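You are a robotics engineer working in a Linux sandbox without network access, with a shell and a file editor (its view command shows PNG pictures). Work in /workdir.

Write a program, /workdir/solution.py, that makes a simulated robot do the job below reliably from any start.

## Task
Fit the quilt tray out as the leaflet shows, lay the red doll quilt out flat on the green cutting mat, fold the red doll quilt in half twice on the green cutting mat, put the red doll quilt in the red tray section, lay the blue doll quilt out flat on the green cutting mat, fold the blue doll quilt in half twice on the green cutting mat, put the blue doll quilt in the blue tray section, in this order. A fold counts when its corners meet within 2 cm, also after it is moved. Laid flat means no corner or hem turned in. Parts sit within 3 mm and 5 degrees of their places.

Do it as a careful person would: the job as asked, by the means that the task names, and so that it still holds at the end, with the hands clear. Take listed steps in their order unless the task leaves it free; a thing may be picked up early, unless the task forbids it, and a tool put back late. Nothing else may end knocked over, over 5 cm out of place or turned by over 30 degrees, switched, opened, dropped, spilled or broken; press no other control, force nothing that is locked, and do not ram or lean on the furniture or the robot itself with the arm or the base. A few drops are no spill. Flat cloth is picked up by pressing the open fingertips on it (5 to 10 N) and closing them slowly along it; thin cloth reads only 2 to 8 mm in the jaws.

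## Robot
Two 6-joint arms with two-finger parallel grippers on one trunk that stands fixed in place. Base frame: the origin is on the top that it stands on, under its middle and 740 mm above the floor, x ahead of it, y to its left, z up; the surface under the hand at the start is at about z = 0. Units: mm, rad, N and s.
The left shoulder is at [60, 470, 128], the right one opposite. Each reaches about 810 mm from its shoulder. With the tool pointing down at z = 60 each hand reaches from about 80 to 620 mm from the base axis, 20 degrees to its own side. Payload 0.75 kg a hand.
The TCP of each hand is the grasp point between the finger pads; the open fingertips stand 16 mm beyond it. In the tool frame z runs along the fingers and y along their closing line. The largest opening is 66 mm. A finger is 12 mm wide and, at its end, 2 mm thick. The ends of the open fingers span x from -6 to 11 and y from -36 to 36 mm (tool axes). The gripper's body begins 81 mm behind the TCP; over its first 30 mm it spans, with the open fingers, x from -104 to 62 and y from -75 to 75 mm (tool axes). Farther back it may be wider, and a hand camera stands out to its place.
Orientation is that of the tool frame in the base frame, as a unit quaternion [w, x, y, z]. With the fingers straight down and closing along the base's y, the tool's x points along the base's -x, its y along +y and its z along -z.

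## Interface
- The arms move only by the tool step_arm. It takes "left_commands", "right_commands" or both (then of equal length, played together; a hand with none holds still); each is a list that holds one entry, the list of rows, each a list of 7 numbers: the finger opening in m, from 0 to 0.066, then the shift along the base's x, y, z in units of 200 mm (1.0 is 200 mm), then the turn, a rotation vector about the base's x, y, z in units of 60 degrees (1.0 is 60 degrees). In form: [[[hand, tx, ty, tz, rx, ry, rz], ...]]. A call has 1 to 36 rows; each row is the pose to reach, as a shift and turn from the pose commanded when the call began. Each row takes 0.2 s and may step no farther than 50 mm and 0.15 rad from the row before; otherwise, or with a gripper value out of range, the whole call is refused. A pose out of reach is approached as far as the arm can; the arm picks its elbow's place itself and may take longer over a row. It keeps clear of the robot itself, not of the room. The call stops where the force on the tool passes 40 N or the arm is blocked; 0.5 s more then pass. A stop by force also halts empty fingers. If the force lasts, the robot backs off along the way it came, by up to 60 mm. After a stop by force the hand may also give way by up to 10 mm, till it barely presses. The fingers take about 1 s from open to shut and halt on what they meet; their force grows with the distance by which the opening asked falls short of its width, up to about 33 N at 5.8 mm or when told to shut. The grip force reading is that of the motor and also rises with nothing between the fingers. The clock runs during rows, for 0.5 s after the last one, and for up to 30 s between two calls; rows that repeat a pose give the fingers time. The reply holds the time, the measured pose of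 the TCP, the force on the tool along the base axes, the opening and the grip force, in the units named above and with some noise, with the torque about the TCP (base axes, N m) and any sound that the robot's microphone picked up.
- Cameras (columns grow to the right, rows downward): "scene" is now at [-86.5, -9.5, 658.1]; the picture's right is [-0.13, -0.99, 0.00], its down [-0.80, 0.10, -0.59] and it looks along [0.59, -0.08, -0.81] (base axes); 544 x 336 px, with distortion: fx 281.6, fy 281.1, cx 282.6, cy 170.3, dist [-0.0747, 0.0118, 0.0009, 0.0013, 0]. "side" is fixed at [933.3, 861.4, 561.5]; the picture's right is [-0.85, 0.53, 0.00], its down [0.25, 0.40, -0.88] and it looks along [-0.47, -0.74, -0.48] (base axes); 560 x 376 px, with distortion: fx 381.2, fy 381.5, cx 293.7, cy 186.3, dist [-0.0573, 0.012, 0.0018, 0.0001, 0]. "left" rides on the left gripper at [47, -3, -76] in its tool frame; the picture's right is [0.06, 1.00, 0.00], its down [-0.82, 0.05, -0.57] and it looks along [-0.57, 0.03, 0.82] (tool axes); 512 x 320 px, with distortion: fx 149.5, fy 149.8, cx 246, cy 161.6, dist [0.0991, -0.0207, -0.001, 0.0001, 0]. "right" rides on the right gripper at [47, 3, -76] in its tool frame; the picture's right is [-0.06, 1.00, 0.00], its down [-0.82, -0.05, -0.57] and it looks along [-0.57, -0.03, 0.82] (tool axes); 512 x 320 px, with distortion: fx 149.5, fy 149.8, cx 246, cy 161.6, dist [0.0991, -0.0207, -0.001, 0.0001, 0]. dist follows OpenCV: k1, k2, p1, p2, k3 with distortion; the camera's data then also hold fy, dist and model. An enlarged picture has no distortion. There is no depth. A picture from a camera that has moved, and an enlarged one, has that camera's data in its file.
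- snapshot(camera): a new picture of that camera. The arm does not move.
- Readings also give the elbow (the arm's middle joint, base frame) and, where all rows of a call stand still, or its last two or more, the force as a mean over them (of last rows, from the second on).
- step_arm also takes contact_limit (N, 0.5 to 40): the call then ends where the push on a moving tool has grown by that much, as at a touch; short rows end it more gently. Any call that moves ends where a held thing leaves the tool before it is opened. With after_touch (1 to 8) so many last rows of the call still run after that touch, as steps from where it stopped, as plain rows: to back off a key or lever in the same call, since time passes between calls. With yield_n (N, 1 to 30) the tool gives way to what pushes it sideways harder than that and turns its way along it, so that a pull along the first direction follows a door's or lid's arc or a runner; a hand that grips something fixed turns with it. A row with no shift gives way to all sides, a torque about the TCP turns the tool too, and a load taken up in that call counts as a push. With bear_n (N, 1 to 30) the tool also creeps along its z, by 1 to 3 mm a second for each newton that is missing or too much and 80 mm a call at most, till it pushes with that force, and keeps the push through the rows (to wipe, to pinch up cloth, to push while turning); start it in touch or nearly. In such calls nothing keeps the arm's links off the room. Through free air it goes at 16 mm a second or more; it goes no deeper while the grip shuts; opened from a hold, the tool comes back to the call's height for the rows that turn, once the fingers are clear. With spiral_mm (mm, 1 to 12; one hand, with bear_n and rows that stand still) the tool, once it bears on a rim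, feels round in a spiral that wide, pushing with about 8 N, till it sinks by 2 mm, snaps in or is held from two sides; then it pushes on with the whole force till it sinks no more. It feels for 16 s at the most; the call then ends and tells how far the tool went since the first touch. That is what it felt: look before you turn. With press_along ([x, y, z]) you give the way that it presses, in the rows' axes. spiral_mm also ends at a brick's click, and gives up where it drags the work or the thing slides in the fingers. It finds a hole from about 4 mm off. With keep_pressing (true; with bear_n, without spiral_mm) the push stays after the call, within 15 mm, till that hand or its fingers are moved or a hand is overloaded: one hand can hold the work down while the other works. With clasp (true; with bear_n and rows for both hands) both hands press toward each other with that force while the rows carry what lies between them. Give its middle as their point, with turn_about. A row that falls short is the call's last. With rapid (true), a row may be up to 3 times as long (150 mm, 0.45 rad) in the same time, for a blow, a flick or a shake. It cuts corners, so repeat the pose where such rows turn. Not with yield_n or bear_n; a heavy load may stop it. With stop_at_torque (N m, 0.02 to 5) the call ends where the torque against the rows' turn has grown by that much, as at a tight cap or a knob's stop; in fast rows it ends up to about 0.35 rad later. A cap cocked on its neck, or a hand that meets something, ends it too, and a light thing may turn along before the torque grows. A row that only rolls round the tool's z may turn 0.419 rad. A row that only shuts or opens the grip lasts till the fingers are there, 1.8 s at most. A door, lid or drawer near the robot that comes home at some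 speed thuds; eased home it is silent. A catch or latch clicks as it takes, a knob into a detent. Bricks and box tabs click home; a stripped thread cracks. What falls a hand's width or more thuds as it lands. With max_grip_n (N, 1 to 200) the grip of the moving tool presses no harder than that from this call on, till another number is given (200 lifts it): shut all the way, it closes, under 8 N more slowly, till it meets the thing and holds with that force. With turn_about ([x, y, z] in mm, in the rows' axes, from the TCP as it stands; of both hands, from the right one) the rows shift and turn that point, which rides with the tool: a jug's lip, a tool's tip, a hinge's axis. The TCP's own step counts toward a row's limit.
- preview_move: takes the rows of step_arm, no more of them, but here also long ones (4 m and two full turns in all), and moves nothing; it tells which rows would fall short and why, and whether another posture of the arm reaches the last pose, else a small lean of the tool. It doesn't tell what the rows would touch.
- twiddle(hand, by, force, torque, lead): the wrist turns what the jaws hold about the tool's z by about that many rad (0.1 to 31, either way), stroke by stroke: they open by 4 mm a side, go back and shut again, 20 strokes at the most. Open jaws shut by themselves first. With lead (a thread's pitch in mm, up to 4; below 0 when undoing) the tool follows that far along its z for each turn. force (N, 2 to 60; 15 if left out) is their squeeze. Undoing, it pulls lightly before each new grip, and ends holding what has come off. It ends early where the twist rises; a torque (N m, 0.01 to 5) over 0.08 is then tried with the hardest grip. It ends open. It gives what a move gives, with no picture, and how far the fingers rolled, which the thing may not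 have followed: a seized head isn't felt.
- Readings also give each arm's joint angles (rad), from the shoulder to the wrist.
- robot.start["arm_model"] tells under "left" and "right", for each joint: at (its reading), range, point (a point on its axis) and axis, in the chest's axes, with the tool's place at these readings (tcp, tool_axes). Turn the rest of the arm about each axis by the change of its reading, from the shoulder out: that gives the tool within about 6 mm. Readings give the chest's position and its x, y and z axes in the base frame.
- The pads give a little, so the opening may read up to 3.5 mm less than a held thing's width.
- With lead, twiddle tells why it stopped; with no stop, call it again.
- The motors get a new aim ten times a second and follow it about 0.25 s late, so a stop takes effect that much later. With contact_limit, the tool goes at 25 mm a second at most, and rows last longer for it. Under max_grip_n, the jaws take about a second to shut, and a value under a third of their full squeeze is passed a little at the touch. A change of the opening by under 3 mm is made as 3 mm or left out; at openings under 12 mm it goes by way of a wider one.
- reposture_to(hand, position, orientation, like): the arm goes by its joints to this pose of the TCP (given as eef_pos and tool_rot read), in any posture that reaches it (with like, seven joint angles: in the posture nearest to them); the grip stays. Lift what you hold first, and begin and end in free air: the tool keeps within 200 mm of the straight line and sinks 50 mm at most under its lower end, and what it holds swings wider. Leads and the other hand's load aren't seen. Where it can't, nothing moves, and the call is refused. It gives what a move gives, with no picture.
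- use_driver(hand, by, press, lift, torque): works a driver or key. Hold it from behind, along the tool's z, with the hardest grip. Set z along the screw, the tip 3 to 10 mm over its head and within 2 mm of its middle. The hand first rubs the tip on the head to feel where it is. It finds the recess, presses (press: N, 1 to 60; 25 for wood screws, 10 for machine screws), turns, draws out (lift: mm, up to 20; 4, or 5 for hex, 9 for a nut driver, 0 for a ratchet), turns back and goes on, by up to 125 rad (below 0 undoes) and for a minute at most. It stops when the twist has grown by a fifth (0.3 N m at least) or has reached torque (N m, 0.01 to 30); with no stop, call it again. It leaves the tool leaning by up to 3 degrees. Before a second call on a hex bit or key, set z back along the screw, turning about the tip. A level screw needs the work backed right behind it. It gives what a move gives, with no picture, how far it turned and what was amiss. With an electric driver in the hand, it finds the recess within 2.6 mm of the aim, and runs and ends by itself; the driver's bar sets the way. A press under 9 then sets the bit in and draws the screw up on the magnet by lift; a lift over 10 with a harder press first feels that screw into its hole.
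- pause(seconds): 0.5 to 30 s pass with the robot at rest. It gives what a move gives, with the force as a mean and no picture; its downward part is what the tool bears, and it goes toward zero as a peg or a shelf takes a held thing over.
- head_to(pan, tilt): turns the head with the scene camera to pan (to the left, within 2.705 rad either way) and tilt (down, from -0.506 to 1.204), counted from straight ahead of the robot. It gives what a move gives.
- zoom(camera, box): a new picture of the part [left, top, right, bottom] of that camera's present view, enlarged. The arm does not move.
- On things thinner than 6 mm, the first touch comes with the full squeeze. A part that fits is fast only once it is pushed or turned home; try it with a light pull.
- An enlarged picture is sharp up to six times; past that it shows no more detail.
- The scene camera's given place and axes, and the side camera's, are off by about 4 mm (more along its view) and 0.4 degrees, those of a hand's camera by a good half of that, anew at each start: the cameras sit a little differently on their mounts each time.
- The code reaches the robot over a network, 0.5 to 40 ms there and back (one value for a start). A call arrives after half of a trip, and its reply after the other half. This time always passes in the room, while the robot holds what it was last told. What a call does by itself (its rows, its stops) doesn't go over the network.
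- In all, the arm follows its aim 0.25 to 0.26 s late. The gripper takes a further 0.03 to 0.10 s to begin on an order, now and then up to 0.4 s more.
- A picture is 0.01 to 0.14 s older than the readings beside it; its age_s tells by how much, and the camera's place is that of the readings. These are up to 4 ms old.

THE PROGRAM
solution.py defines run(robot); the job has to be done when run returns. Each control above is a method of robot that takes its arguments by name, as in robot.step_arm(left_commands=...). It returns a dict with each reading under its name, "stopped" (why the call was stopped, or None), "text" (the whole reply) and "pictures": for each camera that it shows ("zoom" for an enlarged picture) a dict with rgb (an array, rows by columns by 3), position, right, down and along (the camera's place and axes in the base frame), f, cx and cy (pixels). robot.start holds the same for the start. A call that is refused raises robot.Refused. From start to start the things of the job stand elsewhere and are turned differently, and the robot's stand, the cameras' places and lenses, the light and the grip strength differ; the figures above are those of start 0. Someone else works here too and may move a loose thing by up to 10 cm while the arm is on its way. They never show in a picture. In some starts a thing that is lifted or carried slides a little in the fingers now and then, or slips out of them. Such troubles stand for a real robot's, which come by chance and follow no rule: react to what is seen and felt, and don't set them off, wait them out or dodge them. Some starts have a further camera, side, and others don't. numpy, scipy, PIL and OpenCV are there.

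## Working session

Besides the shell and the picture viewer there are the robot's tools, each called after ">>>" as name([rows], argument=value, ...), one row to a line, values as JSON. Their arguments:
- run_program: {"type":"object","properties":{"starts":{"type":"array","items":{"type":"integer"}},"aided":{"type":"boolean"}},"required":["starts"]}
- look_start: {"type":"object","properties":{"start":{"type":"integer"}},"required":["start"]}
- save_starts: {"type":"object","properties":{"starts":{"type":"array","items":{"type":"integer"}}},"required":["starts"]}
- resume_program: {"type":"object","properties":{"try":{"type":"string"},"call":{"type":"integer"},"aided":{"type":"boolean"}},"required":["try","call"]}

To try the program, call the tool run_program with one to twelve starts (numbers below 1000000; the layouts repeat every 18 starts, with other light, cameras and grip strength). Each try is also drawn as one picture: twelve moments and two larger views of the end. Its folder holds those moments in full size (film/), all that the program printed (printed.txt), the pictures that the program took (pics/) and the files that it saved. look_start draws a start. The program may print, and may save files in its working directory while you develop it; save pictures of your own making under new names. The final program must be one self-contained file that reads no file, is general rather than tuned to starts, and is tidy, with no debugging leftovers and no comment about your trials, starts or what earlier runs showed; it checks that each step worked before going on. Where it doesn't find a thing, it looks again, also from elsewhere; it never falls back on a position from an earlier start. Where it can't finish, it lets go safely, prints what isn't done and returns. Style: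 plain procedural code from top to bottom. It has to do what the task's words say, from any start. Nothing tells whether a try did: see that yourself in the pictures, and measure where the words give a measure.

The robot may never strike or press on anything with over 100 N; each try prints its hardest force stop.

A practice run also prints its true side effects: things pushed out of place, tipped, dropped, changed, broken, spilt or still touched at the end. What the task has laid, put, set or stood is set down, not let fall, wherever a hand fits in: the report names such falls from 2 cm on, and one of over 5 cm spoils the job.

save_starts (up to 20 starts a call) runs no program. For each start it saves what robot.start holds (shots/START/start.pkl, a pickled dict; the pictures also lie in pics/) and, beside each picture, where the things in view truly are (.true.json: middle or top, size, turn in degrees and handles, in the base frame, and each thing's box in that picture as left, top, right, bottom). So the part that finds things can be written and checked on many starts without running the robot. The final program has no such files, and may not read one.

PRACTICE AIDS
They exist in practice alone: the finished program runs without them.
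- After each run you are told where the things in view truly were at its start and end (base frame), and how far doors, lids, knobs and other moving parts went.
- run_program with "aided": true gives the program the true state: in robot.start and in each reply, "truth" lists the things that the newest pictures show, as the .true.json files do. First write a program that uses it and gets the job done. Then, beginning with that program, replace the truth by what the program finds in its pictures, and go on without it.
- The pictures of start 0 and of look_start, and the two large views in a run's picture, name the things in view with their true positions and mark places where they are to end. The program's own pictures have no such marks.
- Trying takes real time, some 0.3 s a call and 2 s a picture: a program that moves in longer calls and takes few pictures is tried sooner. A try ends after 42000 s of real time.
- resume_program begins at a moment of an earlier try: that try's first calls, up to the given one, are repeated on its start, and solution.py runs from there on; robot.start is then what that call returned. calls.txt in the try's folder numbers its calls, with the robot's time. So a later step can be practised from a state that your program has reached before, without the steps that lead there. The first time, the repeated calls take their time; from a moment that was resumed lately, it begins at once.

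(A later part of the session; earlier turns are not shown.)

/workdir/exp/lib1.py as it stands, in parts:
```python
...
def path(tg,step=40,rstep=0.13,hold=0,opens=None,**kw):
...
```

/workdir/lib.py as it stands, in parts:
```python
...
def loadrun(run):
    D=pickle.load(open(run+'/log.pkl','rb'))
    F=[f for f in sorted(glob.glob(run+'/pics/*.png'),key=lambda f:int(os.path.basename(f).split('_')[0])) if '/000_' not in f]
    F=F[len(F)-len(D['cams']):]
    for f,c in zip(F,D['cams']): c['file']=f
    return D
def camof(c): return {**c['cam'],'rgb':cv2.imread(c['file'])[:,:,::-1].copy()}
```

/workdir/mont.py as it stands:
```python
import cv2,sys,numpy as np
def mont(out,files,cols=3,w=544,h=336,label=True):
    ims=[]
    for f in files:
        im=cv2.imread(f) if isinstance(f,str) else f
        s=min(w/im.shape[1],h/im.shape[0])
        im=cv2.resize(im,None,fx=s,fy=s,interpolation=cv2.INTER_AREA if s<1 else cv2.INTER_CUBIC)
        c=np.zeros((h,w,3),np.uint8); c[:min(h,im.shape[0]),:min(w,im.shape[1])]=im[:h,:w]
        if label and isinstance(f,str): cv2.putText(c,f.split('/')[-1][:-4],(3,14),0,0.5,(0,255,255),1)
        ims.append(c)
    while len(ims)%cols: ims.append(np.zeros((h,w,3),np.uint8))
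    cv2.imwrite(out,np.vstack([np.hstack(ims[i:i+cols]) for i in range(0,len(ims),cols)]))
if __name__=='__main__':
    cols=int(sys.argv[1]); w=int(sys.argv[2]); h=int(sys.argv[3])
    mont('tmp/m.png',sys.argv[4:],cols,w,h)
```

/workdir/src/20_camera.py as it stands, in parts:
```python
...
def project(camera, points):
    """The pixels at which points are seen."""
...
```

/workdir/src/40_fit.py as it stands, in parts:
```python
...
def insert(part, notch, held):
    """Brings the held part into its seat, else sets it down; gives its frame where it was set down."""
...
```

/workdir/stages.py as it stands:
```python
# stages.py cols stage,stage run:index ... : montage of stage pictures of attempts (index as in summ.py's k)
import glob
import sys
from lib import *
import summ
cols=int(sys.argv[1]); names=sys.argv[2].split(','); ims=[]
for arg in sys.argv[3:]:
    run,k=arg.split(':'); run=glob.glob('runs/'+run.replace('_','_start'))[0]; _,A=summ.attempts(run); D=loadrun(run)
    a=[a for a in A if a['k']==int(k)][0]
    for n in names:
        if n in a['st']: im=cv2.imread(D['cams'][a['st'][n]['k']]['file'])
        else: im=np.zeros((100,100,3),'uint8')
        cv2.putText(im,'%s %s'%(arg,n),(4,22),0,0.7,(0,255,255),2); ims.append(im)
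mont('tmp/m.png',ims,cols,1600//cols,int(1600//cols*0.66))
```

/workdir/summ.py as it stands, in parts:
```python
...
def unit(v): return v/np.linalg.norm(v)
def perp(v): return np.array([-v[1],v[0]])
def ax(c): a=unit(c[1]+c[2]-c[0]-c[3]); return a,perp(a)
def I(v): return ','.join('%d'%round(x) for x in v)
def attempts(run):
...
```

```bash
cd /workdir && python3 summ.py runs/049* ; cat > an7.py <<'EOF'
from summ import *
print('fold2 breakdown; frame: along=away (fold direction; +=toward far end), across=leftward. C order 0=L1(B near R),1=L2(T R),2=L3(T L),3=L4(B L)')
for run in sys.argv[1:]:
    D,A=attempts(run)
    for a in A:
        S=a['st']
        if not all(k in S for k in('turn_strip','f2shut','f2end','fold_by_end')): continue
        C0=S['turn_strip']['C']; aw=unit((C0[3]-C0[0])[:2]); lw=perp(aw)
        L=lambda d:I([d[:2]@aw,d[:2]@lw]); L3=lambda d:I([d[:2]@aw,d[:2]@lw,d[2]])
        seen=S['turn_strip']['corners']
        t0=S['f2shut']['tools']['left'][0]; t1=S['f2end']['tools']['left'][0]
        C1=S['f2shut']['C']; C2=S['f2end']['C']; C3=S['fold_by_end']['C']
        print('%s%s len%d T-B r(%s) l(%s) seen-B r(%s) l(%s)| g%.1f tip-L4(%s) L4-tip(%s) L3-tip(%s) dL1(%s) | tip-L1(%s) L4-tip(%s) L3-tip(%s) dL1(%s) | L4-tip(%s) L3-tip(%s) dL1(%s) L2-L1(%s) L3-L1(%s) L4-L1(%s)'%(run[-2:],a['colour'][0],np.linalg.norm(C0[3]-C0[0]),L(C0[1]-C0[0]),L(C0[2]-C0[3]),L(seen[3]-C0[0,:2]),L(seen[2]-C0[3,:2]),S['f2shut']['gap']['left'],L(t0-C0[3]),L3(C1[3]-t0),L3(C1[2]-t0),L(C1[0]-C0[0]),L3(t1-C0[0]),L3(C2[3]-t1),L3(C2[2]-t1),L(C2[0]-C0[0]),L(C3[3]-t1),L(C3[2]-t1),L(C3[0]-C0[0]),L(C3[1]-C3[0]),L(C3[2]-C3[0]),L(C3[3]-C3[0])))
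EOF
python3 an7.py runs/049*
```

```text
049_start33 takes6 t=481 EXC <run_path>.Unfinished: the divider was not found
049_start34 takes5 t=1193 
   r CHH      k100 w296 b21 p7 g8.2/7.6 F1 R(-270,1) L(-270,-7)!REJ
   r H        k106 w294 b21 p7 g6.2/3.4 F1 R(32,-11) L(22,5) g4.9 | F2 al[-11,-6,-189] ac[-31,-35,-52] S196!REJ
   r HH       k121 w295 b21 p7 g7.0/7.0 F1 R(-274,1) L(-267,-6)!REJ
   r H        k127 w297 b21 p7 g6.2/7.7 F1 R(-4,-6) L(5,-7) g8.5 | F2 al[0,6,-8] ac[2,-5,-2] S14 | T al[0,4,-10] ac[2,-6,-4] S14 g11.2 | IN al[5,7,-10] ac[2,-4,-8] S18 z9-25
   b CCCHCHHHHH k176 w297 b28 p7 g2.9/3.2 F1 R(22,-10) L(13,-6) g7.7 | F2 al[-8,4,-14] ac[-23,-22,-11] S24 | T al[-7,4,-16] ac[-23,-22,-13] S24 g12.0 | IN al[-42,-58,-44] ac[-1,1,-2] S58 z51-75
049_start35 takes4 t=742 
   r CHH      k94 w297 b21 p4 g3.5/5.6 F1 R(21,-2) L(21,-2) g4.2 | F2 al[0,0,-15] ac[-21,-20,-3] S23 | T al[-1,0,-16] ac[-21,-19,-3] S24 g10.0 | IN al[4,2,-16] ac[-19,-18,-4] S25 z9-27
   b CCHHH    k130 w275 b28 p4 g4.8/3.6 F1 R(8,3) L(10,-10) g7.2 | F2 al[7,17,9] ac[-8,-9,-3] S19 | T al[6,15,6] ac[-8,-9,-2] S17 g11.1 | IN al[9,19,7] ac[-12,-12,-8] S22 z9-24
049_start36 takes4 t=880 
   r CHHCH    k112 w295 b21 p7 g2.6/7.4
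   r          k116 w297 b21 p7 g4.7/7.0
   r          k120 w297 b21 p7 g3.6/3.2 F1 R(18,-8) L(0,-2) g8.5 | F2 al[-5,7,-11] ac[-17,-31,-15] S32 | T al[-3,10,-10] ac[-18,-31,-19] S32 g14.2 | IN al[113,126,99] ac[-45,-59,-53] S139 z9-20
   b CCHHH    k162 w275 b28 p7 g3.8/5.3 F1 R(14,-7) L(4,-6) g9.6 | F2 al[-2,13,5] ac[-15,-21,-19] S25 | T al[-1,14,5] ac[-15,-20,-19] S25 g14.5 | IN al[2,17,6] ac[-17,-23,-21] S28 z9-22
049_start37 takes4 t=890 
   r CHHHHH   k102 w296 b28 p7 g2.9/3.6 F1 R(3,-5) L(14,-7) g6.8 | F2 al[-6,9,-6] ac[-4,-4,5] S18 | T al[-6,10,-4] ac[-4,-5,5] S17 g10.1 | IN al[1,15,1] ac[-4,-5,-1] S16 z9-32
   b CHHH     k144 w296 b21 p4 g7.9/5.0
   b          k148 w299 b21 p4 g2.9/3.6
   b          k152 w298 b21 p4 g2.5/1.4
   b          k156 w299 b21 p4 g2.5/2.5 F1 R(2,2) L(6,-5) g9.4 | F2 al[2,20,6] ac[-2,-2,2] S21 | T al[2,19,3] ac[-2,-2,1] S19 g10.8 | IN al[6,20,2] ac[1,-2,-3] S20 z9-33
049_start38 takes4 t=747 
   r CHH      k102 w298 b21 p4 g3.9/3.1 F1 R(23,-5) L(15,-1) g7.4 | F2 al[-2,-3,-16] ac[-23,-26,-9] S26 | T al[-1,-1,-17] ac[-23,-25,-10] S25 g10.9 | IN al[7,-14,-23] ac[-13,-14,2] S34 z50-66
   b CCHHH    k138 w270 b28 p4 g3.5/3.1 F1 R(16,-21) L(-8,-3) g4.3 | F2 al[-21,13,-14] ac[-17,-4,-16] S36 | T al[-21,12,-14] ac[-18,-3,-16] S36 g10.1 | IN al[-8,24,-9] ac[-18,-1,-19] S37 z9-24
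049_start39 takes5 t=895 
   r CHHH     k108 w296 b28 p7 g4.8/7.2
   r          k112 w298 b28 p7 g3.0/2.8 F1 R(6,-7) L(-4,-1) g7.0 | F2 al[-5,6,-10] ac[-6,0,-5] S17 | T al[-7,3,-13] ac[-6,-1,-6] S17 g10.6 | IN al[1,5,-14] ac[-5,3,-9] S22 z9-33
   b CCHH     k155 w275 b21 p4 g5.2/3.8 F1 R(-293,-5) L(-290,-6)!REJ
   b H        k161 w274 b21 p4 g4.4/5.0
   b          k165 w277 b21 p4 g4.8/6.4
   b          k169 w277 b21 p4 g2.8/3.2 F1 R(14,1) L(4,-4) g7.6 | F2 al[0,1,-17] ac[-14,-22,-22] S28 | T al[0,0,-18] ac[-14,-21,-22] S28 g10.8 | IN al[6,8,-15] ac[-20,-25,-33] S36 z9-21
049_start40 takes4 t=949 
   r CHHHH    k124 w271 b28 p4 g4.0/3.1 F1 R(11,1) L(8,-8) g4.3 | F2 al[3,6,-11] ac[-11,-13,-8] S18 | T al[2,5,-14] ac[-11,-14,-9] S19 g10.3 | IN al[9,8,-9] ac[-7,-12,-9] S18 z9-26
   b CCHHHH   k166 w268 b21 p7 g4.7/2.3
   b          k170 w274 b21 p7 g2.3/3.8 F1 R(4,-5) L(9,1) g7.6 | F2 al[-4,14,-16] ac[-4,-8,2] S31 | T al[-4,13,-10] ac[-4,-8,-3] S24 g10.4 | IN al[5,21,5] ac[-1,-4,0] S21 z9-26
049_start41 takes5 t=943 
   r CHH      k135 w296 b28 p4 g3.1/4.3 F1 R(7,-13) L(2,-4) g9.0 | F2 al[-12,19,6] ac[-7,-3,-9] S31 | T al[-12,18,5] ac[-6,-4,-9] S30 g9.8 | IN al[-4,20,0] ac[-11,-12,-21] S24 z9-25
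   b CHHHH    k170 w271 b21 p7 g3.5/3.9
   b          k174 w277 b21 p7 g2.7/3.1 F1 R(19,-11) L(-1,3) g4.3 | F2 al[-11,15,-15] ac[-19,-27,-30] S33 | T al[-10,19,-14] ac[-20,-24,-30] S33 g10.5 | IN al[-1,30,-5] ac[-23,-21,-34] S38 z9-15
049_start42 takes4 t=1060 
   r CHH      k106 w295 b21 p4 g6.8/2.5 F1 R(1,-8) L(0,0) g5.8 | F2 al[-6,1,-15] ac[-11,-11,-13] S19 | T al[-6,1,-16] ac[-10,-9,-12] S19 g10.7 | IN al[2,5,-14] ac[-6,-4,-10] S20 z9-27
   b CCHHHH   k144 w298 b28 p4 g1.9/5.8
   b          k148 w299 b28 p4 g2.5/4.0 F1 R(2,-13) L(-5,8) g5.2 | F2 al[-14,4,-165] ac[-3,8,-46] S177!REJ
   b HHCHH    k171 w297 b28 p4 g2.4/2.5 F1 R(-1,-3) L(1,-7) g7.3 | F2 al[-3,14,-7] ac[1,4,-5] S22 | T al[-4,12,-8] ac[1,3,-5] S22 g10.0 | IN al[1,16,-6] ac[2,7,-8] S27 z9-28
049_start43 takes12 t=442 EXC <run_path>.Unfinished: the lavender block could not be fitted
049_start44 takes5 t=1080 
   r CHH      k107 w299 b28 p7 g2.6/3.4 F1 R(21,-14) L(12,10) g3.2 | F2 al[-15,5,-179] ac[-22,-20,-57] S188!REJ
   r HHH      k124 w273 b28 p7 g5.6/3.8 F1 R(9,-6) L(14,0) g6.6 | F2 al[-4,10,-7] ac[-11,-7,0] S18 | T al[-5,8,-9] ac[-10,-8,1] S19 g15.0 | IN al[1,-1,-42] ac[-27,-22,-36] S55 z181-224
   b CCCHHHHH k168 w274 b21 p4 g4.0/4.5
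   b          k172 w278 b21 p4 g2.6/3.5 F1 R(3,-7) L(9,1) g6.7 | F2 al[-7,13,-8] ac[-4,-2,3] S22 | T al[-7,12,-9] ac[-4,-4,1] S22 g10.6 | IN al[-2,12,-8] ac[-7,-7,-6] S20 z9-25
fold2 breakdown; frame: along=away (fold direction; +=toward far end), across=leftward. C order 0=L1(B near R),1=L2(T R),2=L3(T L),3=L4(B L)
34r len293 T-B r(11,31) l(5,21) seen-B r(1,37) l(9,20)| g4.9 tip-L4(-9,-40) L4-tip(11,36,-2) L3-tip(20,55,-2) dL1(0,0) | tip-L1(25,-23,16) L4-tip(164,75,-16) L3-tip(-15,59,2) dL1(1,1) | L4-tip(164,75) L3-tip(-19,58) dL1(0,0) L2-L1(11,31) L3-L1(6,35) L4-L1(189,52)
34r len295 T-B r(4,-3) l(-6,3) seen-B r(-3,5) l(-5,2)| g8.5 tip-L4(-19,-58) L4-tip(20,48,-1) L3-tip(14,55,10) dL1(5,2) | tip-L1(24,-51,13) L4-tip(-17,43,5) L3-tip(-27,46,-1) dL1(4,-4) | L4-tip(-12,51) L3-tip(-26,54) dL1(5,-2) L2-L1(0,-2) L3-L1(-6,5) L4-L1(8,2)
34b len294 T-B r(8,22) l(-2,12) seen-B r(0,24) l(0,13)| g7.7 tip-L4(-16,-47) L4-tip(17,39,-1) L3-tip(17,55,12) dL1(1,0) | tip-L1(26,-35,19) L4-tip(3,38,12) L3-tip(-28,49,5) dL1(1,0) | L4-tip(-10,46) L3-tip(-29,57) dL1(1,0) L2-L1(8,23) L3-L1(-4,22) L4-L1(14,11)
35r len294 T-B r(1,22) l(-4,19) seen-B r(1,21) l(-6,24)| g4.2 tip-L4(-23,-39) L4-tip(12,31,5) L3-tip(18,53,4) dL1(2,1) | tip-L1(28,-37,18) L4-tip(-9,29,5) L3-tip(-28,47,5) dL1(-3,-1) | L4-tip(-17,39) L3-tip(-32,56) dL1(-3,-1) L2-L1(0,21) L3-L1(0,20) L4-L1(15,3)
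35b len272 T-B r(-3,8) l(-8,9) seen-B r(0,10) l(-9,6)| g7.2 tip-L4(-26,-54) L4-tip(27,38,-2) L3-tip(20,59,16) dL1(1,0) | tip-L1(26,-47,16) L4-tip(21,42,7) L3-tip(-35,52,7) dL1(4,-1) | L4-tip(-30,52) L3-tip(-39,58) dL1(5,2) L2-L1(-7,8) L3-L1(-17,9) L4-L1(-9,3)
36r len289 T-B r(8,18) l(-1,0) seen-B r(0,24) l(0,-3)| g8.5 tip-L4(-19,-63) L4-tip(25,49,0) L3-tip(28,56,11) dL1(3,0) | tip-L1(22,-35,18) L4-tip(14,27,30) L3-tip(-12,68,17) dL1(3,1) | L4-tip(-8,51) L3-tip(-26,68) dL1(3,1) L2-L1(5,17) L3-L1(-7,31) L4-L1(11,15)
36b len271 T-B r(6,15) l(-4,3) seen-B r(0,20) l(-1,0)| g9.6 tip-L4(-21,-59) L4-tip(27,48,-1) L3-tip(19,58,23) dL1(3,1) | tip-L1(23,-38,19) L4-tip(25,47,7) L3-tip(-24,55,16) dL1(4,0) | L4-tip(-25,58) L3-tip(-33,60) dL1(3,1) L2-L1(2,15) L3-L1(-13,21) L4-L1(-5,19)
37r len295 T-B r(6,4) l(-7,12) seen-B r(0,6) l(-9,6)| g6.8 tip-L4(-21,-54) L4-tip(18,41,-2) L3-tip(21,53,8) dL1(1,0) | tip-L1(24,-51,17) L4-tip(-13,35,9) L3-tip(-29,46,13) dL1(-1,1) | L4-tip(-19,46) L3-tip(-34,55) dL1(-1,1) L2-L1(6,4) L3-L1(-9,4) L4-L1(6,-5)
37b len294 T-B r(-2,1) l(-5,5) seen-B r(0,4) l(-9,4)| g9.4 tip-L4(-27,-55) L4-tip(28,44,-2) L3-tip(25,51,13) dL1(3,0) | tip-L1(27,-55,18) L4-tip(19,47,14) L3-tip(-23,47,29) dL1(2,-1) | L4-tip(-29,53) L3-tip(-44,57) dL1(4,0) L2-L1(-2,2) L3-L1(-20,2) L4-L1(-6,-2)
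38r len294 T-B r(4,23) l(-2,13) seen-B r(1,25) l(-5,13)| g7.4 tip-L4(-23,-47) L4-tip(14,39,-4) L3-tip(17,58,5) dL1(0,0) | tip-L1(24,-33,18) L4-tip(-3,41,4) L3-tip(-18,57,-1) dL1(3,0) | L4-tip(-5,45) L3-tip(-19,62) dL1(3,2) L2-L1(2,23) L3-L1(3,26) L4-L1(16,9)
38b len273 T-B r(21,16) l(6,-7) seen-B r(-1,11) l(6,-1)| g4.3 tip-L4(-13,-62) L4-tip(14,57,3) L3-tip(21,49,12) dL1(0,0) | tip-L1(25,-47,13) L4-tip(-13,55,1) L3-tip(-31,47,6) dL1(0,-5) | L4-tip(-12,60) L3-tip(-38,49) dL1(-1,-3) L2-L1(21,17) L3-L1(-13,4) L4-L1(14,16)
39r len292 T-B r(6,5) l(0,-4) seen-B r(-1,6) l(0,0)| g7.0 tip-L4(-14,-59) L4-tip(17,54,-4) L3-tip(11,48,21) dL1(1,-1) | tip-L1(23,-54,18) L4-tip(-8,53,12) L3-tip(-24,49,1) dL1(4,-1) | L4-tip(-9,58) L3-tip(-25,53) dL1(4,-1) L2-L1(5,6) L3-L1(-6,0) L4-L1(10,5)
39b len273 T-B r(-1,13) l(-4,3) seen-B r(3,18) l(-5,0)| g7.6 tip-L4(-19,-62) L4-tip(23,52,6) L3-tip(21,56,11) dL1(1,0) | tip-L1(24,-41,17) L4-tip(-7,56,2) L3-tip(-23,58,3) dL1(0,-3) | L4-tip(-7,63) L3-tip(-25,63) dL1(0,0) L2-L1(0,14) L3-L1(-1,22) L4-L1(17,22)
40r len274 T-B r(-2,11) l(-8,7) seen-B r(0,14) l(-7,8)| g4.3 tip-L4(-24,-54) L4-tip(16,44,3) L3-tip(16,57,15) dL1(2,1) | tip-L1(25,-47,15) L4-tip(-6,45,15) L3-tip(-31,51,9) dL1(-4,0) | L4-tip(-18,55) L3-tip(-35,60) dL1(-4,0) L2-L1(-3,11) L3-L1(-6,13) L4-L1(11,8)
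40b len272 T-B r(4,6) l(1,8) seen-B r(-2,10) l(-1,8)| g7.6 tip-L4(-18,-53) L4-tip(17,42,-2) L3-tip(22,53,9) dL1(0,0) | tip-L1(28,-48,15) L4-tip(-1,26,26) L3-tip(-30,45,17) dL1(-3,1) | L4-tip(-16,48) L3-tip(-45,58) dL1(-3,2) L2-L1(4,4) L3-L1(-14,8) L4-L1(16,-2)
41r len295 T-B r(12,7) l(-3,-1) seen-B r(0,8) l(-5,0)| g9.0 tip-L4(-22,-61) L4-tip(27,49,-3) L3-tip(22,49,13) dL1(4,2) | tip-L1(23,-50,18) L4-tip(13,50,21) L3-tip(-15,52,22) dL1(2,1) | L4-tip(-26,60) L3-tip(-39,55) dL1(3,1) L2-L1(12,7) L3-L1(-19,3) L4-L1(-6,9)
41b len274 T-B r(11,18) l(4,0) seen-B r(0,26) l(8,-3)| g4.3 tip-L4(-15,-63) L4-tip(17,58,3) L3-tip(17,60,19) dL1(0,0) | tip-L1(24,-34,18) L4-tip(-9,58,-4) L3-tip(-29,55,14) dL1(0,-1) | L4-tip(-9,63) L3-tip(-39,60) dL1(-1,-1) L2-L1(11,19) L3-L1(-15,27) L4-L1(15,30)
42r len294 T-B r(7,7) l(0,0) seen-B r(1,12) l(-2,1)| g5.8 tip-L4(-22,-60) L4-tip(22,53,5) L3-tip(20,52,13) dL1(1,1) | tip-L1(23,-44,15) L4-tip(-9,53,4) L3-tip(-22,49,3) dL1(1,-3) | L4-tip(-8,56) L3-tip(-23,54) dL1(1,-1) L2-L1(6,11) L3-L1(-1,11) L4-L1(15,13)
42b len295 T-B r(14,3) l(7,-5) seen-B r(-1,4) l(11,2)| g5.2 tip-L4(-4,-60) L4-tip(11,56,-3) L3-tip(19,48,7) dL1(4,2) | tip-L1(27,-54,15) L4-tip(142,102,-12) L3-tip(-20,45,7) dL1(5,1) | L4-tip(142,102) L3-tip(-26,47) dL1(4,2) L2-L1(14,3) L3-L1(-4,-8) L4-L1(165,46)
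42b len297 T-B r(4,-1) l(-6,-2) seen-B r(-1,6) l(-8,3)| g7.3 tip-L4(-23,-58) L4-tip(22,46,-1) L3-tip(20,49,12) dL1(3,1) | tip-L1(26,-51,15) L4-tip(-10,45,4) L3-tip(-28,46,0) dL1(10,4) | L4-tip(-8,61) L3-tip(-29,52) dL1(11,5) L2-L1(3,-1) L3-L1(-14,-4) L4-L1(7,5)
44r len294 T-B r(14,22) l(10,11) seen-B r(0,26) l(7,13)| g3.2 tip-L4(-14,-47) L4-tip(18,42,-3) L3-tip(26,51,17) dL1(0,0) | tip-L1(25,-32,16) L4-tip(155,91,-18) L3-tip(-17,55,15) dL1(2,1) | L4-tip(156,91) L3-tip(-28,54) dL1(2,2) L2-L1(15,22) L3-L1(-5,20) L4-L1(179,57)
44r len271 T-B r(5,9) l(-1,13) seen-B r(0,9) l(-1,13)| g6.6 tip-L4(-17,-49) L4-tip(20,36,1) L3-tip(14,52,28) dL1(1,-1) | tip-L1(25,-49,19) L4-tip(9,35,19) L3-tip(-33,49,15) dL1(-6,-3) | L4-tip(-24,47) L3-tip(-41,54) dL1(-6,-2) L2-L1(4,11) L3-L1(-10,7) L4-L1(7,0)
44b len274 T-B r(7,4) l(2,7) seen-B r(-1,4) l(-2,7)| g6.7 tip-L4(-17,-55) L4-tip(13,45,-2) L3-tip(19,54,3) dL1(4,2) | tip-L1(27,-55,16) L4-tip(-13,47,2) L3-tip(-32,53,6) dL1(6,0) | L4-tip(-14,54) L3-tip(-35,59) dL1(5,2) L2-L1(7,4) L3-L1(-13,2) L4-L1(8,-3)
```

```bash
cd /workdir && cat lib.py show.py; python3 stages.py 4 fold_like_page,turn_strip,fold_by_end,in 049_37:102 049_37:156 049_41:135 049_41:174
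```

```text
# offline access to the sources
import glob,pickle,json,os,sys
for _f in sorted(glob.glob('/workdir/src/[0-8]*.py')): exec(compile(open(_f).read(),_f,'exec'))
np.set_printoptions(precision=2,suppress=True,linewidth=200)
from mont import mont
def loadpic(f):
    c=json.load(open(f[:-4]+'.json')); c={k:(np.array(v) if isinstance(v,list) else v) for k,v in c.items()}
    c['rgb']=cv2.imread(f)[:,:,::-1].copy(); return c
def loadrun(run):
    D=pickle.load(open(run+'/log.pkl','rb'))
    F=[f for f in sorted(glob.glob(run+'/pics/*.png'),key=lambda f:int(os.path.basename(f).split('_')[0])) if '/000_' not in f]
    F=F[len(F)-len(D['cams']):]
    for f,c in zip(F,D['cams']): c['file']=f
    return D
def camof(c): return {**c['cam'],'rgb':cv2.imread(c['file'])[:,:,::-1].copy()}
# show.py run [names] [first last] : montage of a run's pictures, labelled by tag
import sys
from lib import *
run=sys.argv[1]; names=sys.argv[2].split(',') if len(sys.argv)>2 else None
lo,hi=(int(sys.argv[3]),int(sys.argv[4])) if len(sys.argv)>4 else (17,999)
cols=int(sys.argv[5]) if len(sys.argv)>5 else 4
D=loadrun(run); ims=[]
for k,c in enumerate(D['cams']):
    if lo<=k<=hi and (names is None or names==['all'] or c['name'] in names):
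        im=cv2.imread(c['file']); cv2.putText(im,'%d %s'%(k,c['tag']),(4,22),0,0.8,(0,255,255),2); ims.append(im)
mont('tmp/m.png',ims,cols,1600//cols,int(1600//cols*0.68)); print(len(ims))
```

View /workdir/tmp/m.png

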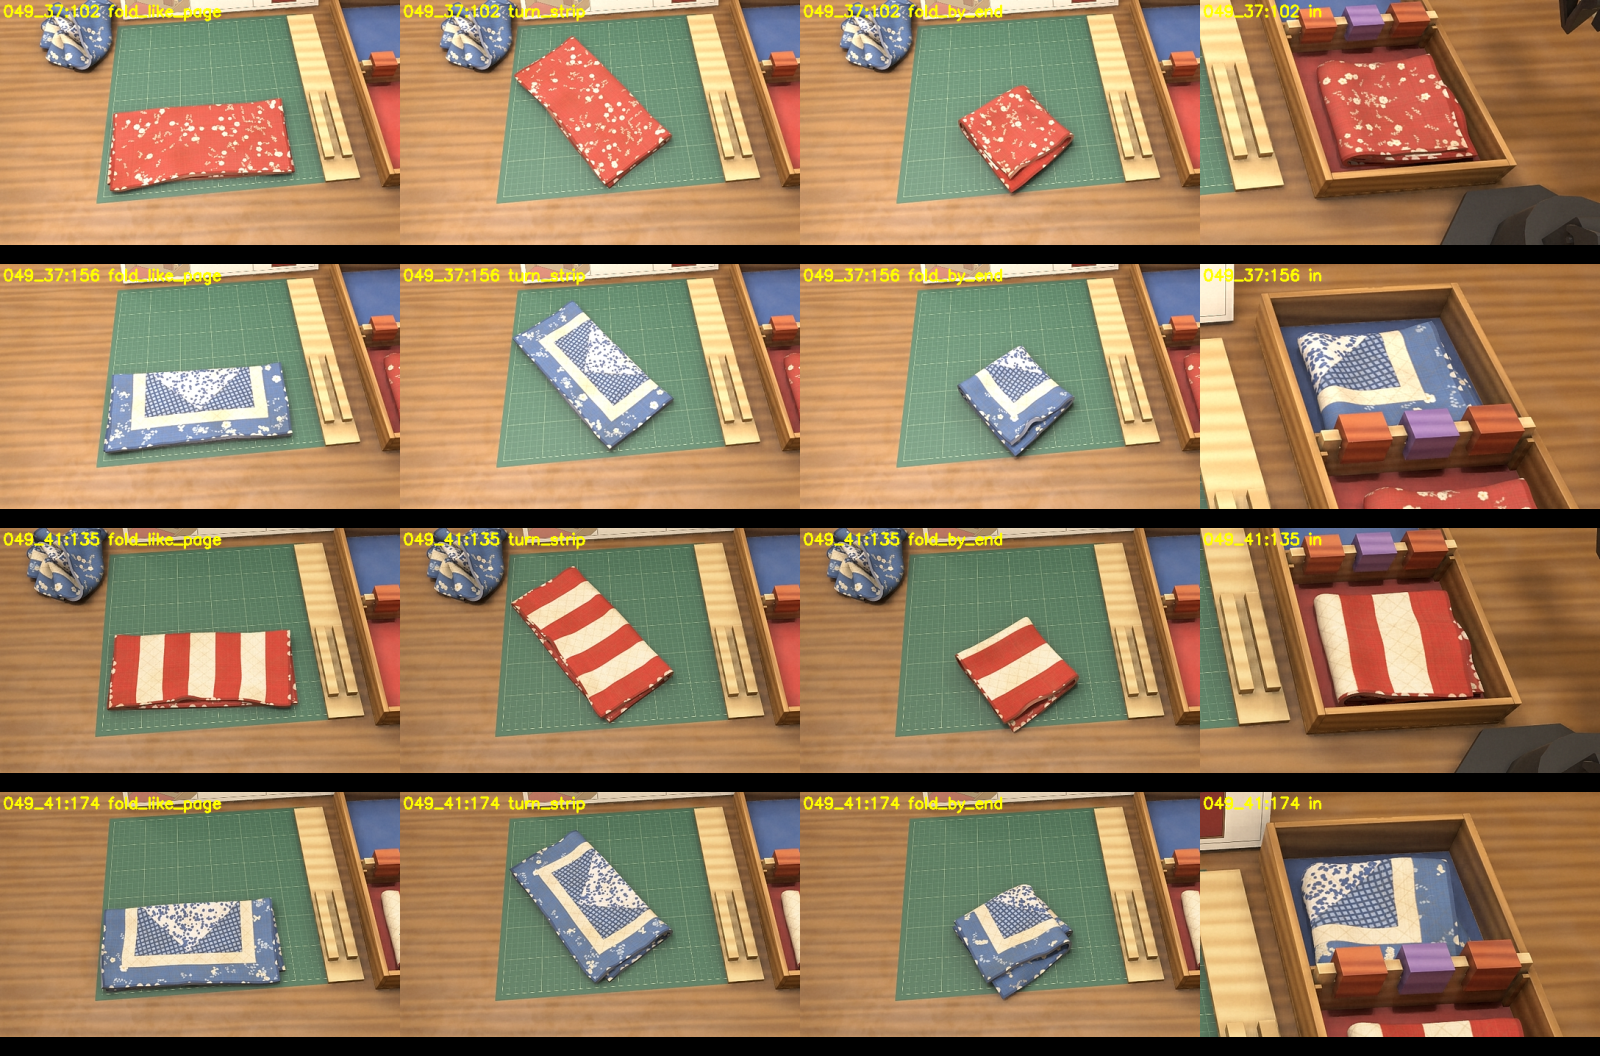

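```bash
cd /workdir && cat > tmp/crop.py <<'EOF'
import sys; sys.path.insert(0,'/workdir')
from lib import *
import summ
ims=[]
for arg in sys.argv[2:]:
    run,k=arg.split(':'); run=glob.glob('runs/'+run.replace('_','_start'))[0]; _,A=summ.attempts(run); D=loadrun(run)
    a=[a for a in A if a['k']==int(k)][0]
    for n in sys.argv[1].split(','):
        c=D['cams'][a['st'][n]['k']]; cam=camof(c); C=a['st'][n]['C']; px=project(cam,C); m=px.mean(0).astype(int)
        im=cv2.imread(c['file']); print(im.shape)
        im=cv2.copyMakeBorder(im,100,100,100,100,cv2.BORDER_CONSTANT)[m[1]+100-70:m[1]+100+40,m[0]+100-80:m[0]+100+80]; im=cv2.resize(im,None,fx=3.3,fy=3.3,interpolation=cv2.INTER_CUBIC)
        for j,p in enumerate(px): cv2.circle(im,tuple(((p-m+[80,70]+0.5)*3.3).astype(int)),3,[(0,255,255),(0,255,0),(255,255,0),(255,0,255)][j],-1)
        ims.append(im)
mont('tmp/m.png',ims,3,528,363)
EOF
python3 tmp/crop.py fold_by_end,turn_to_right_hand,in 049_37:102 049_41:135 049_41:174
```

```text
(333, 544, 3)
(333, 544, 3)
(333, 544, 3)
(333, 544, 3)
(333, 544, 3)
(333, 544, 3)
(333, 544, 3)
(333, 544, 3)
(333, 544, 3)
```

View /workdir/tmp/m.png

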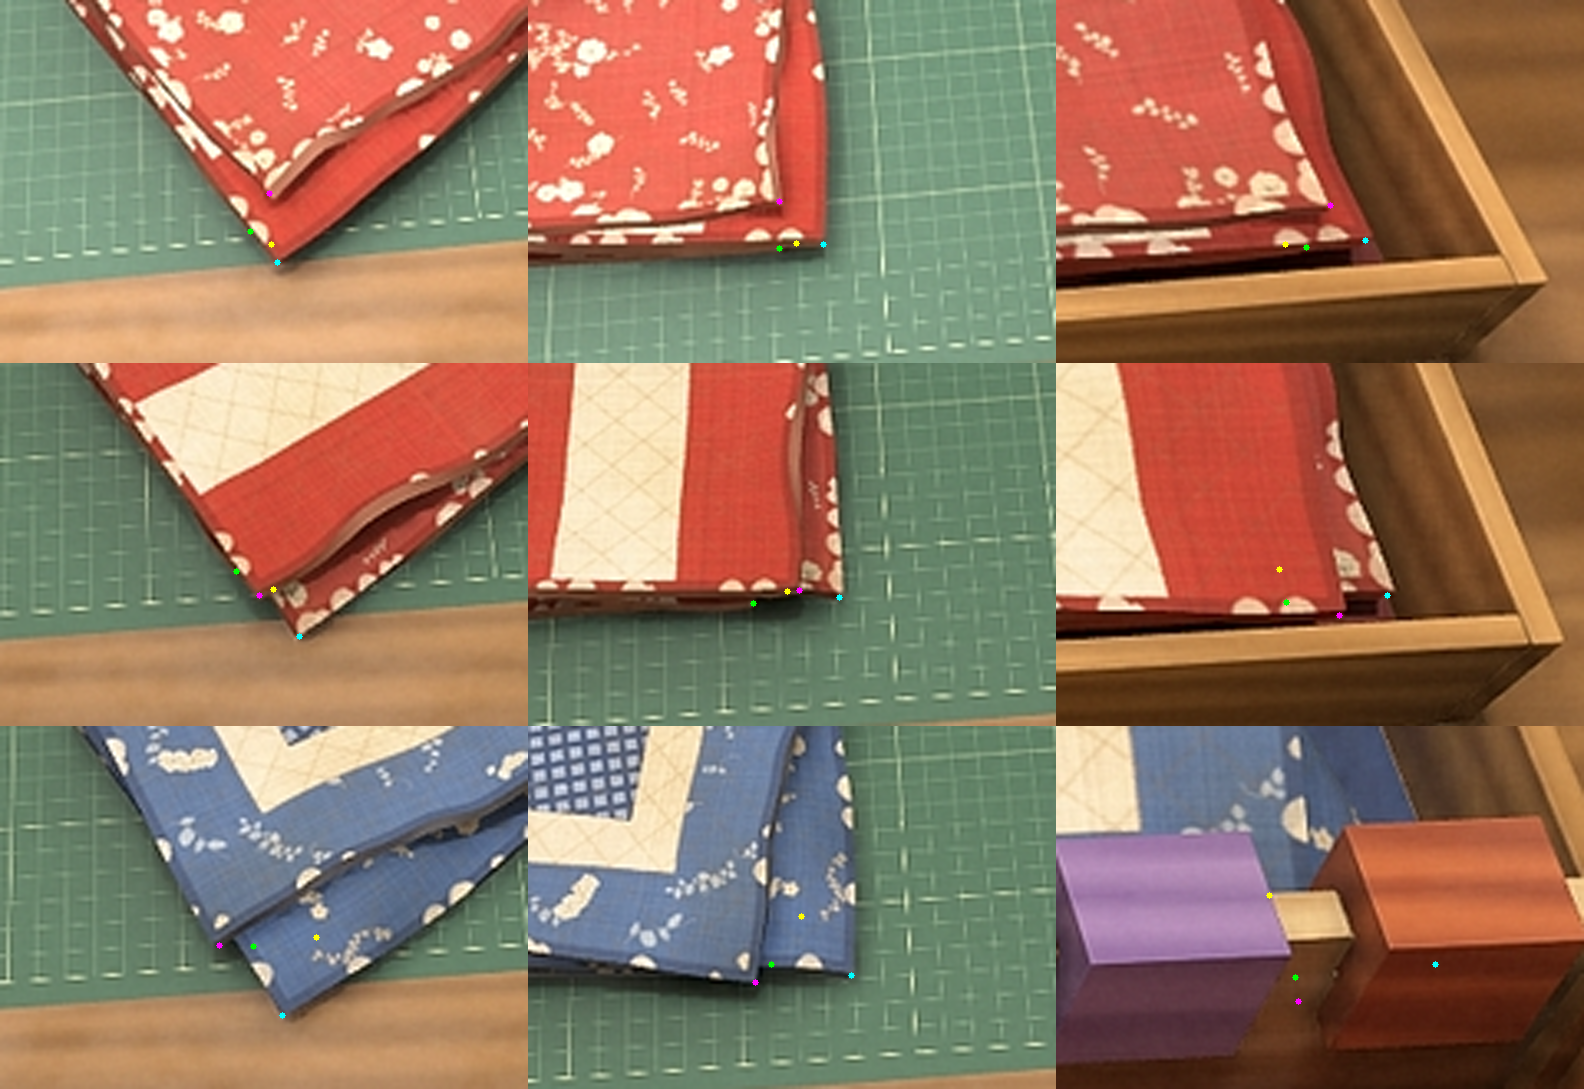

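```bash
cd /workdir && cat > an8.py <<'EOF'
from summ import *
R=[]
for run in sys.argv[1:]:
    D,A=attempts(run)
    for a in A:
        S=a['st']
        if not all(k in S for k in('turn_to_right_hand','pain','pashut','paend','in')): continue
        c=S['turn_to_right_hand']; out=-ax(c['corners'])[0]; o2=-S['in']['tray'][:2,1]; row=[]
        s='%s%s'%(run[-2:],a['colour'][0])
        for k,o in (('turn_to_right_hand',out),('pain',out),('pashut',out),('paend',o2),('in',o2)):
            C=S[k]['C']; d=C[1:,:2]-C[0,:2]; al=d@o; ac=d@perp(o); row.append(np.r_[al,ac])
            s+=' | %s %s S%d'%(I(al),I(ac),al[0]+al[1]-al[2])
            if k in('pain','pashut','paend'): t=S[k]['tools']['right'][0]; s+=' L1-tip(%s)'%I([(C[0]-t)[:2]@o,(C[0]-t)[:2]@perp(o),(C[0]-t)[2]])
            if k=='pain': s+=' dL1(%s)'%I([(C[0]-c['C'][0])[:2]@o,(C[0]-c['C'][0])[:2]@perp(o)])
            if k!='turn_to_right_hand' and k!='pain': s+=' z'+I(C[:,2])
        if S['in']['C'][:,2].max()<40 and abs(row[-1]).max()<45: R.append(row)
        print(s)
R=np.array(R); d=np.diff(R,axis=1); np.set_printoptions(precision=1,suppress=True); print(d.mean(0)); print(d.std(0))
EOF
python3 an8.py runs/049*
```

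```text
34r | 0,4,-10 2,-6,-4 S14 | 2,8,-7 -7,-14,-18 S17 L1-tip(48,-52,-29) dL1(-3,15) | 4,9,-8 -10,-15,-20 S20 L1-tip(38,-48,-11) z3,14,16,30 | 2,7,-11 -13,-17,-21 S21 L1-tip(39,-43,-16) z9,38,43,48 | 5,7,-10 2,-4,-8 S21 z9,15,18,25
34b | -7,4,-16 -23,-22,-13 S13 | 0,11,-11 -36,-35,-31 S20 L1-tip(48,-37,-29) dL1(-6,18) | 1,11,-17 -35,-31,-32 S28 L1-tip(38,-31,-9) z3,3,8,40 | 8,14,-23 -28,-26,-29 S44 L1-tip(37,-33,-6) z19,28,39,56 | -42,-58,-44 -1,1,-2 S-56 z64,75,62,51
35r | -1,0,-16 -21,-19,-3 S14 | 2,4,-14 -31,-30,-16 S20 L1-tip(51,-50,-31) dL1(-3,14) | 4,4,-20 -36,-35,-19 S29 L1-tip(42,-40,-13) z3,12,23,45 | 10,3,-38 -36,-38,-22 S50 L1-tip(41,-35,-14) z11,36,45,66 | 4,2,-16 -19,-18,-4 S21 z9,12,20,27
35b | 6,15,6 -8,-9,-2 S15 | 7,16,6 -9,-11,-6 S17 L1-tip(40,-67,-30) dL1(0,8) | 7,17,6 -8,-12,-7 S18 L1-tip(31,-61,-13) z3,7,13,23 | 8,17,2 -6,-11,-6 S22 L1-tip(32,-60,-16) z9,11,34,41 | 9,19,7 -12,-12,-8 S20 z9,11,15,24
36r | -3,10,-10 -18,-31,-19 S16 | 1,15,-5 -28,-39,-28 S21 L1-tip(38,-39,-28) dL1(-6,13) | 4,17,-5 -29,-37,-31 S25 L1-tip(26,-35,-12) z3,7,3,33 | 108,125,99 -43,-56,-50 S133 L1-tip(-86,-22,-16) z9,26,30,33 | 113,126,99 -45,-59,-53 S139 z9,9,11,20
36b | -1,14,5 -15,-20,-19 S7 | 1,16,6 -16,-20,-21 S10 L1-tip(37,-63,-28) dL1(-1,5) | 0,16,4 -16,-21,-20 S11 L1-tip(26,-58,-9) z3,4,3,16 | 4,21,5 -17,-17,-22 S20 L1-tip(27,-56,-9) z14,15,18,36 | 2,17,6 -17,-23,-21 S13 z9,9,9,22
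37r | -6,10,-4 -4,-5,5 S8 | -4,11,-4 -9,-10,-5 S11 L1-tip(45,-70,-29) dL1(-1,10) | -3,12,-8 -9,-9,-4 S17 L1-tip(36,-61,-9) z3,10,17,37 | -1,12,-13 -10,-9,-7 S24 L1-tip(36,-57,-15) z9,27,39,54 | 1,15,1 -4,-5,-1 S15 z9,15,18,32
37b | 2,19,3 -2,-2,1 S18 | 2,18,3 -5,-3,-7 S17 L1-tip(41,-65,-29) dL1(0,9) | 3,18,2 -9,-7,-8 S19 L1-tip(31,-59,-9) z5,13,24,32 | 3,13,-4 -4,-5,-9 S19 L1-tip(34,-56,-13) z10,32,46,47 | 6,20,2 1,-2,-3 S23 z9,16,21,33
38r | -1,-1,-17 -23,-25,-10 S14 | 8,8,-10 -43,-46,-33 S25 L1-tip(51,-36,-29) dL1(-9,24) | 13,12,-9 -44,-48,-38 S33 L1-tip(38,-23,-10) z3,6,16,33 | 18,13,-17 -39,-43,-35 S48 L1-tip(34,-27,-8) z17,34,44,56 | 7,-14,-23 -13,-14,2 S16 z50,64,66,64
38b | -21,12,-14 -18,-3,-16 S5 | -20,12,-13 -22,1,-19 S5 L1-tip(48,-60,-29) dL1(-1,6) | -18,10,-12 -21,4,-18 S3 L1-tip(36,-60,-8) z8,8,4,20 | -7,15,-9 -18,14,-16 S16 L1-tip(32,-61,-3) z24,23,22,39 | -8,24,-9 -18,-1,-19 S25 z9,13,9,24
39r | -7,3,-13 -6,-1,-6 S9 | -5,5,-12 -14,-8,-17 S13 L1-tip(54,-61,-30) dL1(-1,12) | -5,3,-17 -14,-6,-18 S16 L1-tip(46,-54,-12) z3,10,24,37 | -2,-6,-27 -12,-10,-20 S18 L1-tip(45,-53,-10) z16,33,55,55 | 1,5,-14 -5,3,-9 S20 z9,15,20,33
39b | 0,0,-18 -14,-21,-22 S17 | 3,4,-14 -23,-30,-33 S21 L1-tip(51,-46,-31) dL1(-4,14) | 7,8,-12 -29,-34,-38 S26 L1-tip(38,-40,-12) z3,10,14,20 | 7,10,-11 -27,-32,-38 S27 L1-tip(39,-40,-16) z9,31,36,35 | 6,8,-15 -20,-25,-33 S28 z9,9,13,21
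40r | 2,5,-14 -11,-14,-9 S20 | 5,6,-13 -14,-20,-21 S23 L1-tip(51,-53,-29) dL1(-2,13) | 6,6,-14 -14,-20,-25 S25 L1-tip(39,-50,-10) z3,3,6,30 | 8,9,-11 -5,-17,-18 S28 L1-tip(37,-54,-15) z9,9,29,41 | 9,8,-9 -7,-12,-9 S26 z9,13,18,26
40b | -4,13,-10 -4,-8,-3 S19 | -4,13,-9 -7,-9,-9 S18 L1-tip(44,-77,-28) dL1(0,8) | -5,11,-9 -8,-8,-8 S15 L1-tip(36,-68,-9) z4,6,3,23 | 5,19,1 0,6,2 S22 L1-tip(32,-73,-17) z9,15,17,36 | 5,21,5 -1,-4,0 S21 z9,14,12,26
41r | -12,18,5 -6,-4,-9 S1 | -10,19,7 -11,-4,-13 S2 L1-tip(38,-69,-28) dL1(-1,10) | -8,22,6 -17,-15,-20 S8 L1-tip(31,-52,-10) z3,6,18,22 | -2,16,0 -15,-18,-23 S14 L1-tip(36,-45,-18) z9,19,46,42 | -4,20,0 -11,-12,-21 S16 z9,13,15,25
41b | -10,19,-14 -20,-24,-30 S22 | -6,20,-11 -24,-16,-36 S24 L1-tip(38,-50,-28) dL1(-3,12) | -3,23,-7 -28,-16,-38 S26 L1-tip(26,-41,-10) z3,3,3,11 | -1,18,-3 -24,-14,-34 S21 L1-tip(25,-46,-16) z9,20,9,29 | -1,30,-5 -23,-21,-34 S35 z9,9,9,15
42r | -6,1,-16 -10,-9,-12 S11 | 0,7,-10 -21,-21,-26 S16 L1-tip(53,-58,-28) dL1(-5,19) | -1,6,-12 -19,-20,-24 S16 L1-tip(47,-47,-10) z3,3,19,30 | 5,3,-18 -13,-19,-27 S26 L1-tip(45,-45,-17) z9,22,44,53 | 2,5,-14 -6,-4,-10 S20 z9,14,21,27
42b | -4,12,-8 1,3,-5 S15 | -2,15,-6 -4,2,-13 S18 L1-tip(45,-71,-29) dL1(-1,11) | -2,15,-6 -6,-1,-14 S19 L1-tip(39,-61,-7) z4,9,21,21 | -1,10,-10 -4,1,-13 S18 L1-tip(41,-59,-15) z10,28,47,41 | 1,16,-6 2,7,-8 S22 z9,15,19,28
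44r | -5,8,-9 -10,-8,1 S12 | -4,9,-11 -21,-19,-11 S14 L1-tip(53,-65,-28) dL1(1,12) | -5,8,-13 -22,-16,-10 S15 L1-tip(46,-57,-12) z3,10,15,36 | -4,5,-23 -31,-25,-23 S24 L1-tip(48,-48,-19) z9,27,38,56 | 1,-1,-42 -27,-22,-36 S41 z181,202,213,224
44b | -7,12,-9 -4,-4,1 S14 | -6,12,-9 -12,-11,-8 S15 L1-tip(44,-65,-28) dL1(-1,11) | -6,14,-8 -15,-12,-9 S16 L1-tip(34,-59,-9) z3,9,15,23 | -3,10,-10 -12,-10,-4 S17 L1-tip(36,-61,-15) z9,24,39,40 | -2,12,-8 -7,-7,-6 S18 z9,14,17,25
[[ 2.2  1.8  1.6 -5.5 -3.7 -8.4]
 [ 0.9  0.5 -1.  -1.8 -1.4 -1.3]
 [ 3.5 -1.1 -2.7  2.7  2.   0.6]
 [ 0.   3.2  4.5  4.5  3.4  5.3]]
[[1.3 1.7 1.5 3.  5.3 3.9]
 [1.4 1.8 2.5 2.5 3.3 2.4]
 [3.4 4.5 6.1 3.2 4.5 3.8]
 [2.4 4.6 6.4 5.7 9.4 6.6]]
```

```bash
cd /workdir && cat > tmp/mc.py <<'EOF'
import numpy as np
d=np.array([[5,3,0,0,2,-4],[5,2,0,2,1,-1],[3,4,1,-4,-3,-6],[3,3,1,-2,-3,-2],[7,5,5,0,0,-6],[4,1,-1,3,0,-4],[13,12,5,0,2,-3],[8,2,-1,1,4,-3],[6,8,3,-6,-4,-11],[7,3,5,4,2,0],[9,8,15,3,4,3],[8,2,-5,-5,-8,-12],[9,11,9,-3,3,-4],[8,4,2,4,5,2],[5,4,2,1,4,-3],[5,0,1,-3,-3,-7]],float)
rng=np.random.default_rng(0); N=100000
def sim(S,sa,sb,st,sc1,sc3,k=1):
    a=S/2+rng.normal(0,sa,N); b=S/2+rng.normal(0,sb,N); t=rng.normal(0,st,N); c1=rng.normal(0,sc1,N); c2=rng.normal(0,sc1,N); c3=rng.normal(0,sc3,N)
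    X=np.c_[a,t+b,t,c1,c3+c2,c3]+k*rng.multivariate_normal(np.zeros(6),np.cov(d.T),N)
    P=np.stack([np.c_[np.zeros(N),X[:,:3]],np.c_[np.zeros(N),X[:,3:]]],-1); D=np.linalg.norm(P[:,:,None]-P[:,None],axis=-1)
    allp=D.max((1,2)); part=np.max([D[:,0,1],D[:,2,3],D[:,0,3],D[:,1,2]],0); cen=np.linalg.norm(P-P.mean(1,keepdims=True),axis=-1).max(1)
    return 'all %.2f partners %.2f all25 %.2f centre %.2f'%((allp<=20).mean(),(part<=20).mean(),(allp<=25).mean(),(cen<=20).mean())
for S in (16,21,26):
  for n in ((6,6,8,7,5),(3,5,6,3,4),(3,4,4,3,3),(2,2.5,2.5,2,2.5),(0,0,0,0,0)): print(S,n,sim(S,*n))
EOF
python3 tmp/mc.py
```

```text
16 (6, 6, 8, 7, 5) all 0.52 partners 0.67 all25 0.77 centre 0.97
16 (3, 5, 6, 3, 4) all 0.80 partners 0.93 all25 0.95 centre 1.00
16 (3, 4, 4, 3, 3) all 0.90 partners 0.97 all25 0.99 centre 1.00
16 (2, 2.5, 2.5, 2, 2.5) all 0.97 partners 1.00 all25 1.00 centre 1.00
16 (0, 0, 0, 0, 0) all 1.00 partners 1.00 all25 1.00 centre 1.00
21 (6, 6, 8, 7, 5) all 0.41 partners 0.60 all25 0.70 centre 0.95
21 (3, 5, 6, 3, 4) all 0.67 partners 0.88 all25 0.90 centre 1.00
21 (3, 4, 4, 3, 3) all 0.79 partners 0.94 all25 0.96 centre 1.00
21 (2, 2.5, 2.5, 2, 2.5) all 0.91 partners 0.98 all25 0.99 centre 1.00
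21 (0, 0, 0, 0, 0) all 0.98 partners 1.00 all25 1.00 centre 1.00
26 (6, 6, 8, 7, 5) all 0.30 partners 0.49 all25 0.60 centre 0.93
26 (3, 5, 6, 3, 4) all 0.51 partners 0.79 all25 0.82 centre 0.99
26 (3, 4, 4, 3, 3) all 0.62 partners 0.84 all25 0.91 centre 1.00
26 (2, 2.5, 2.5, 2, 2.5) all 0.76 partners 0.92 all25 0.97 centre 1.00
26 (0, 0, 0, 0, 0) all 0.91 partners 0.97 all25 1.00 centre 1.00
```

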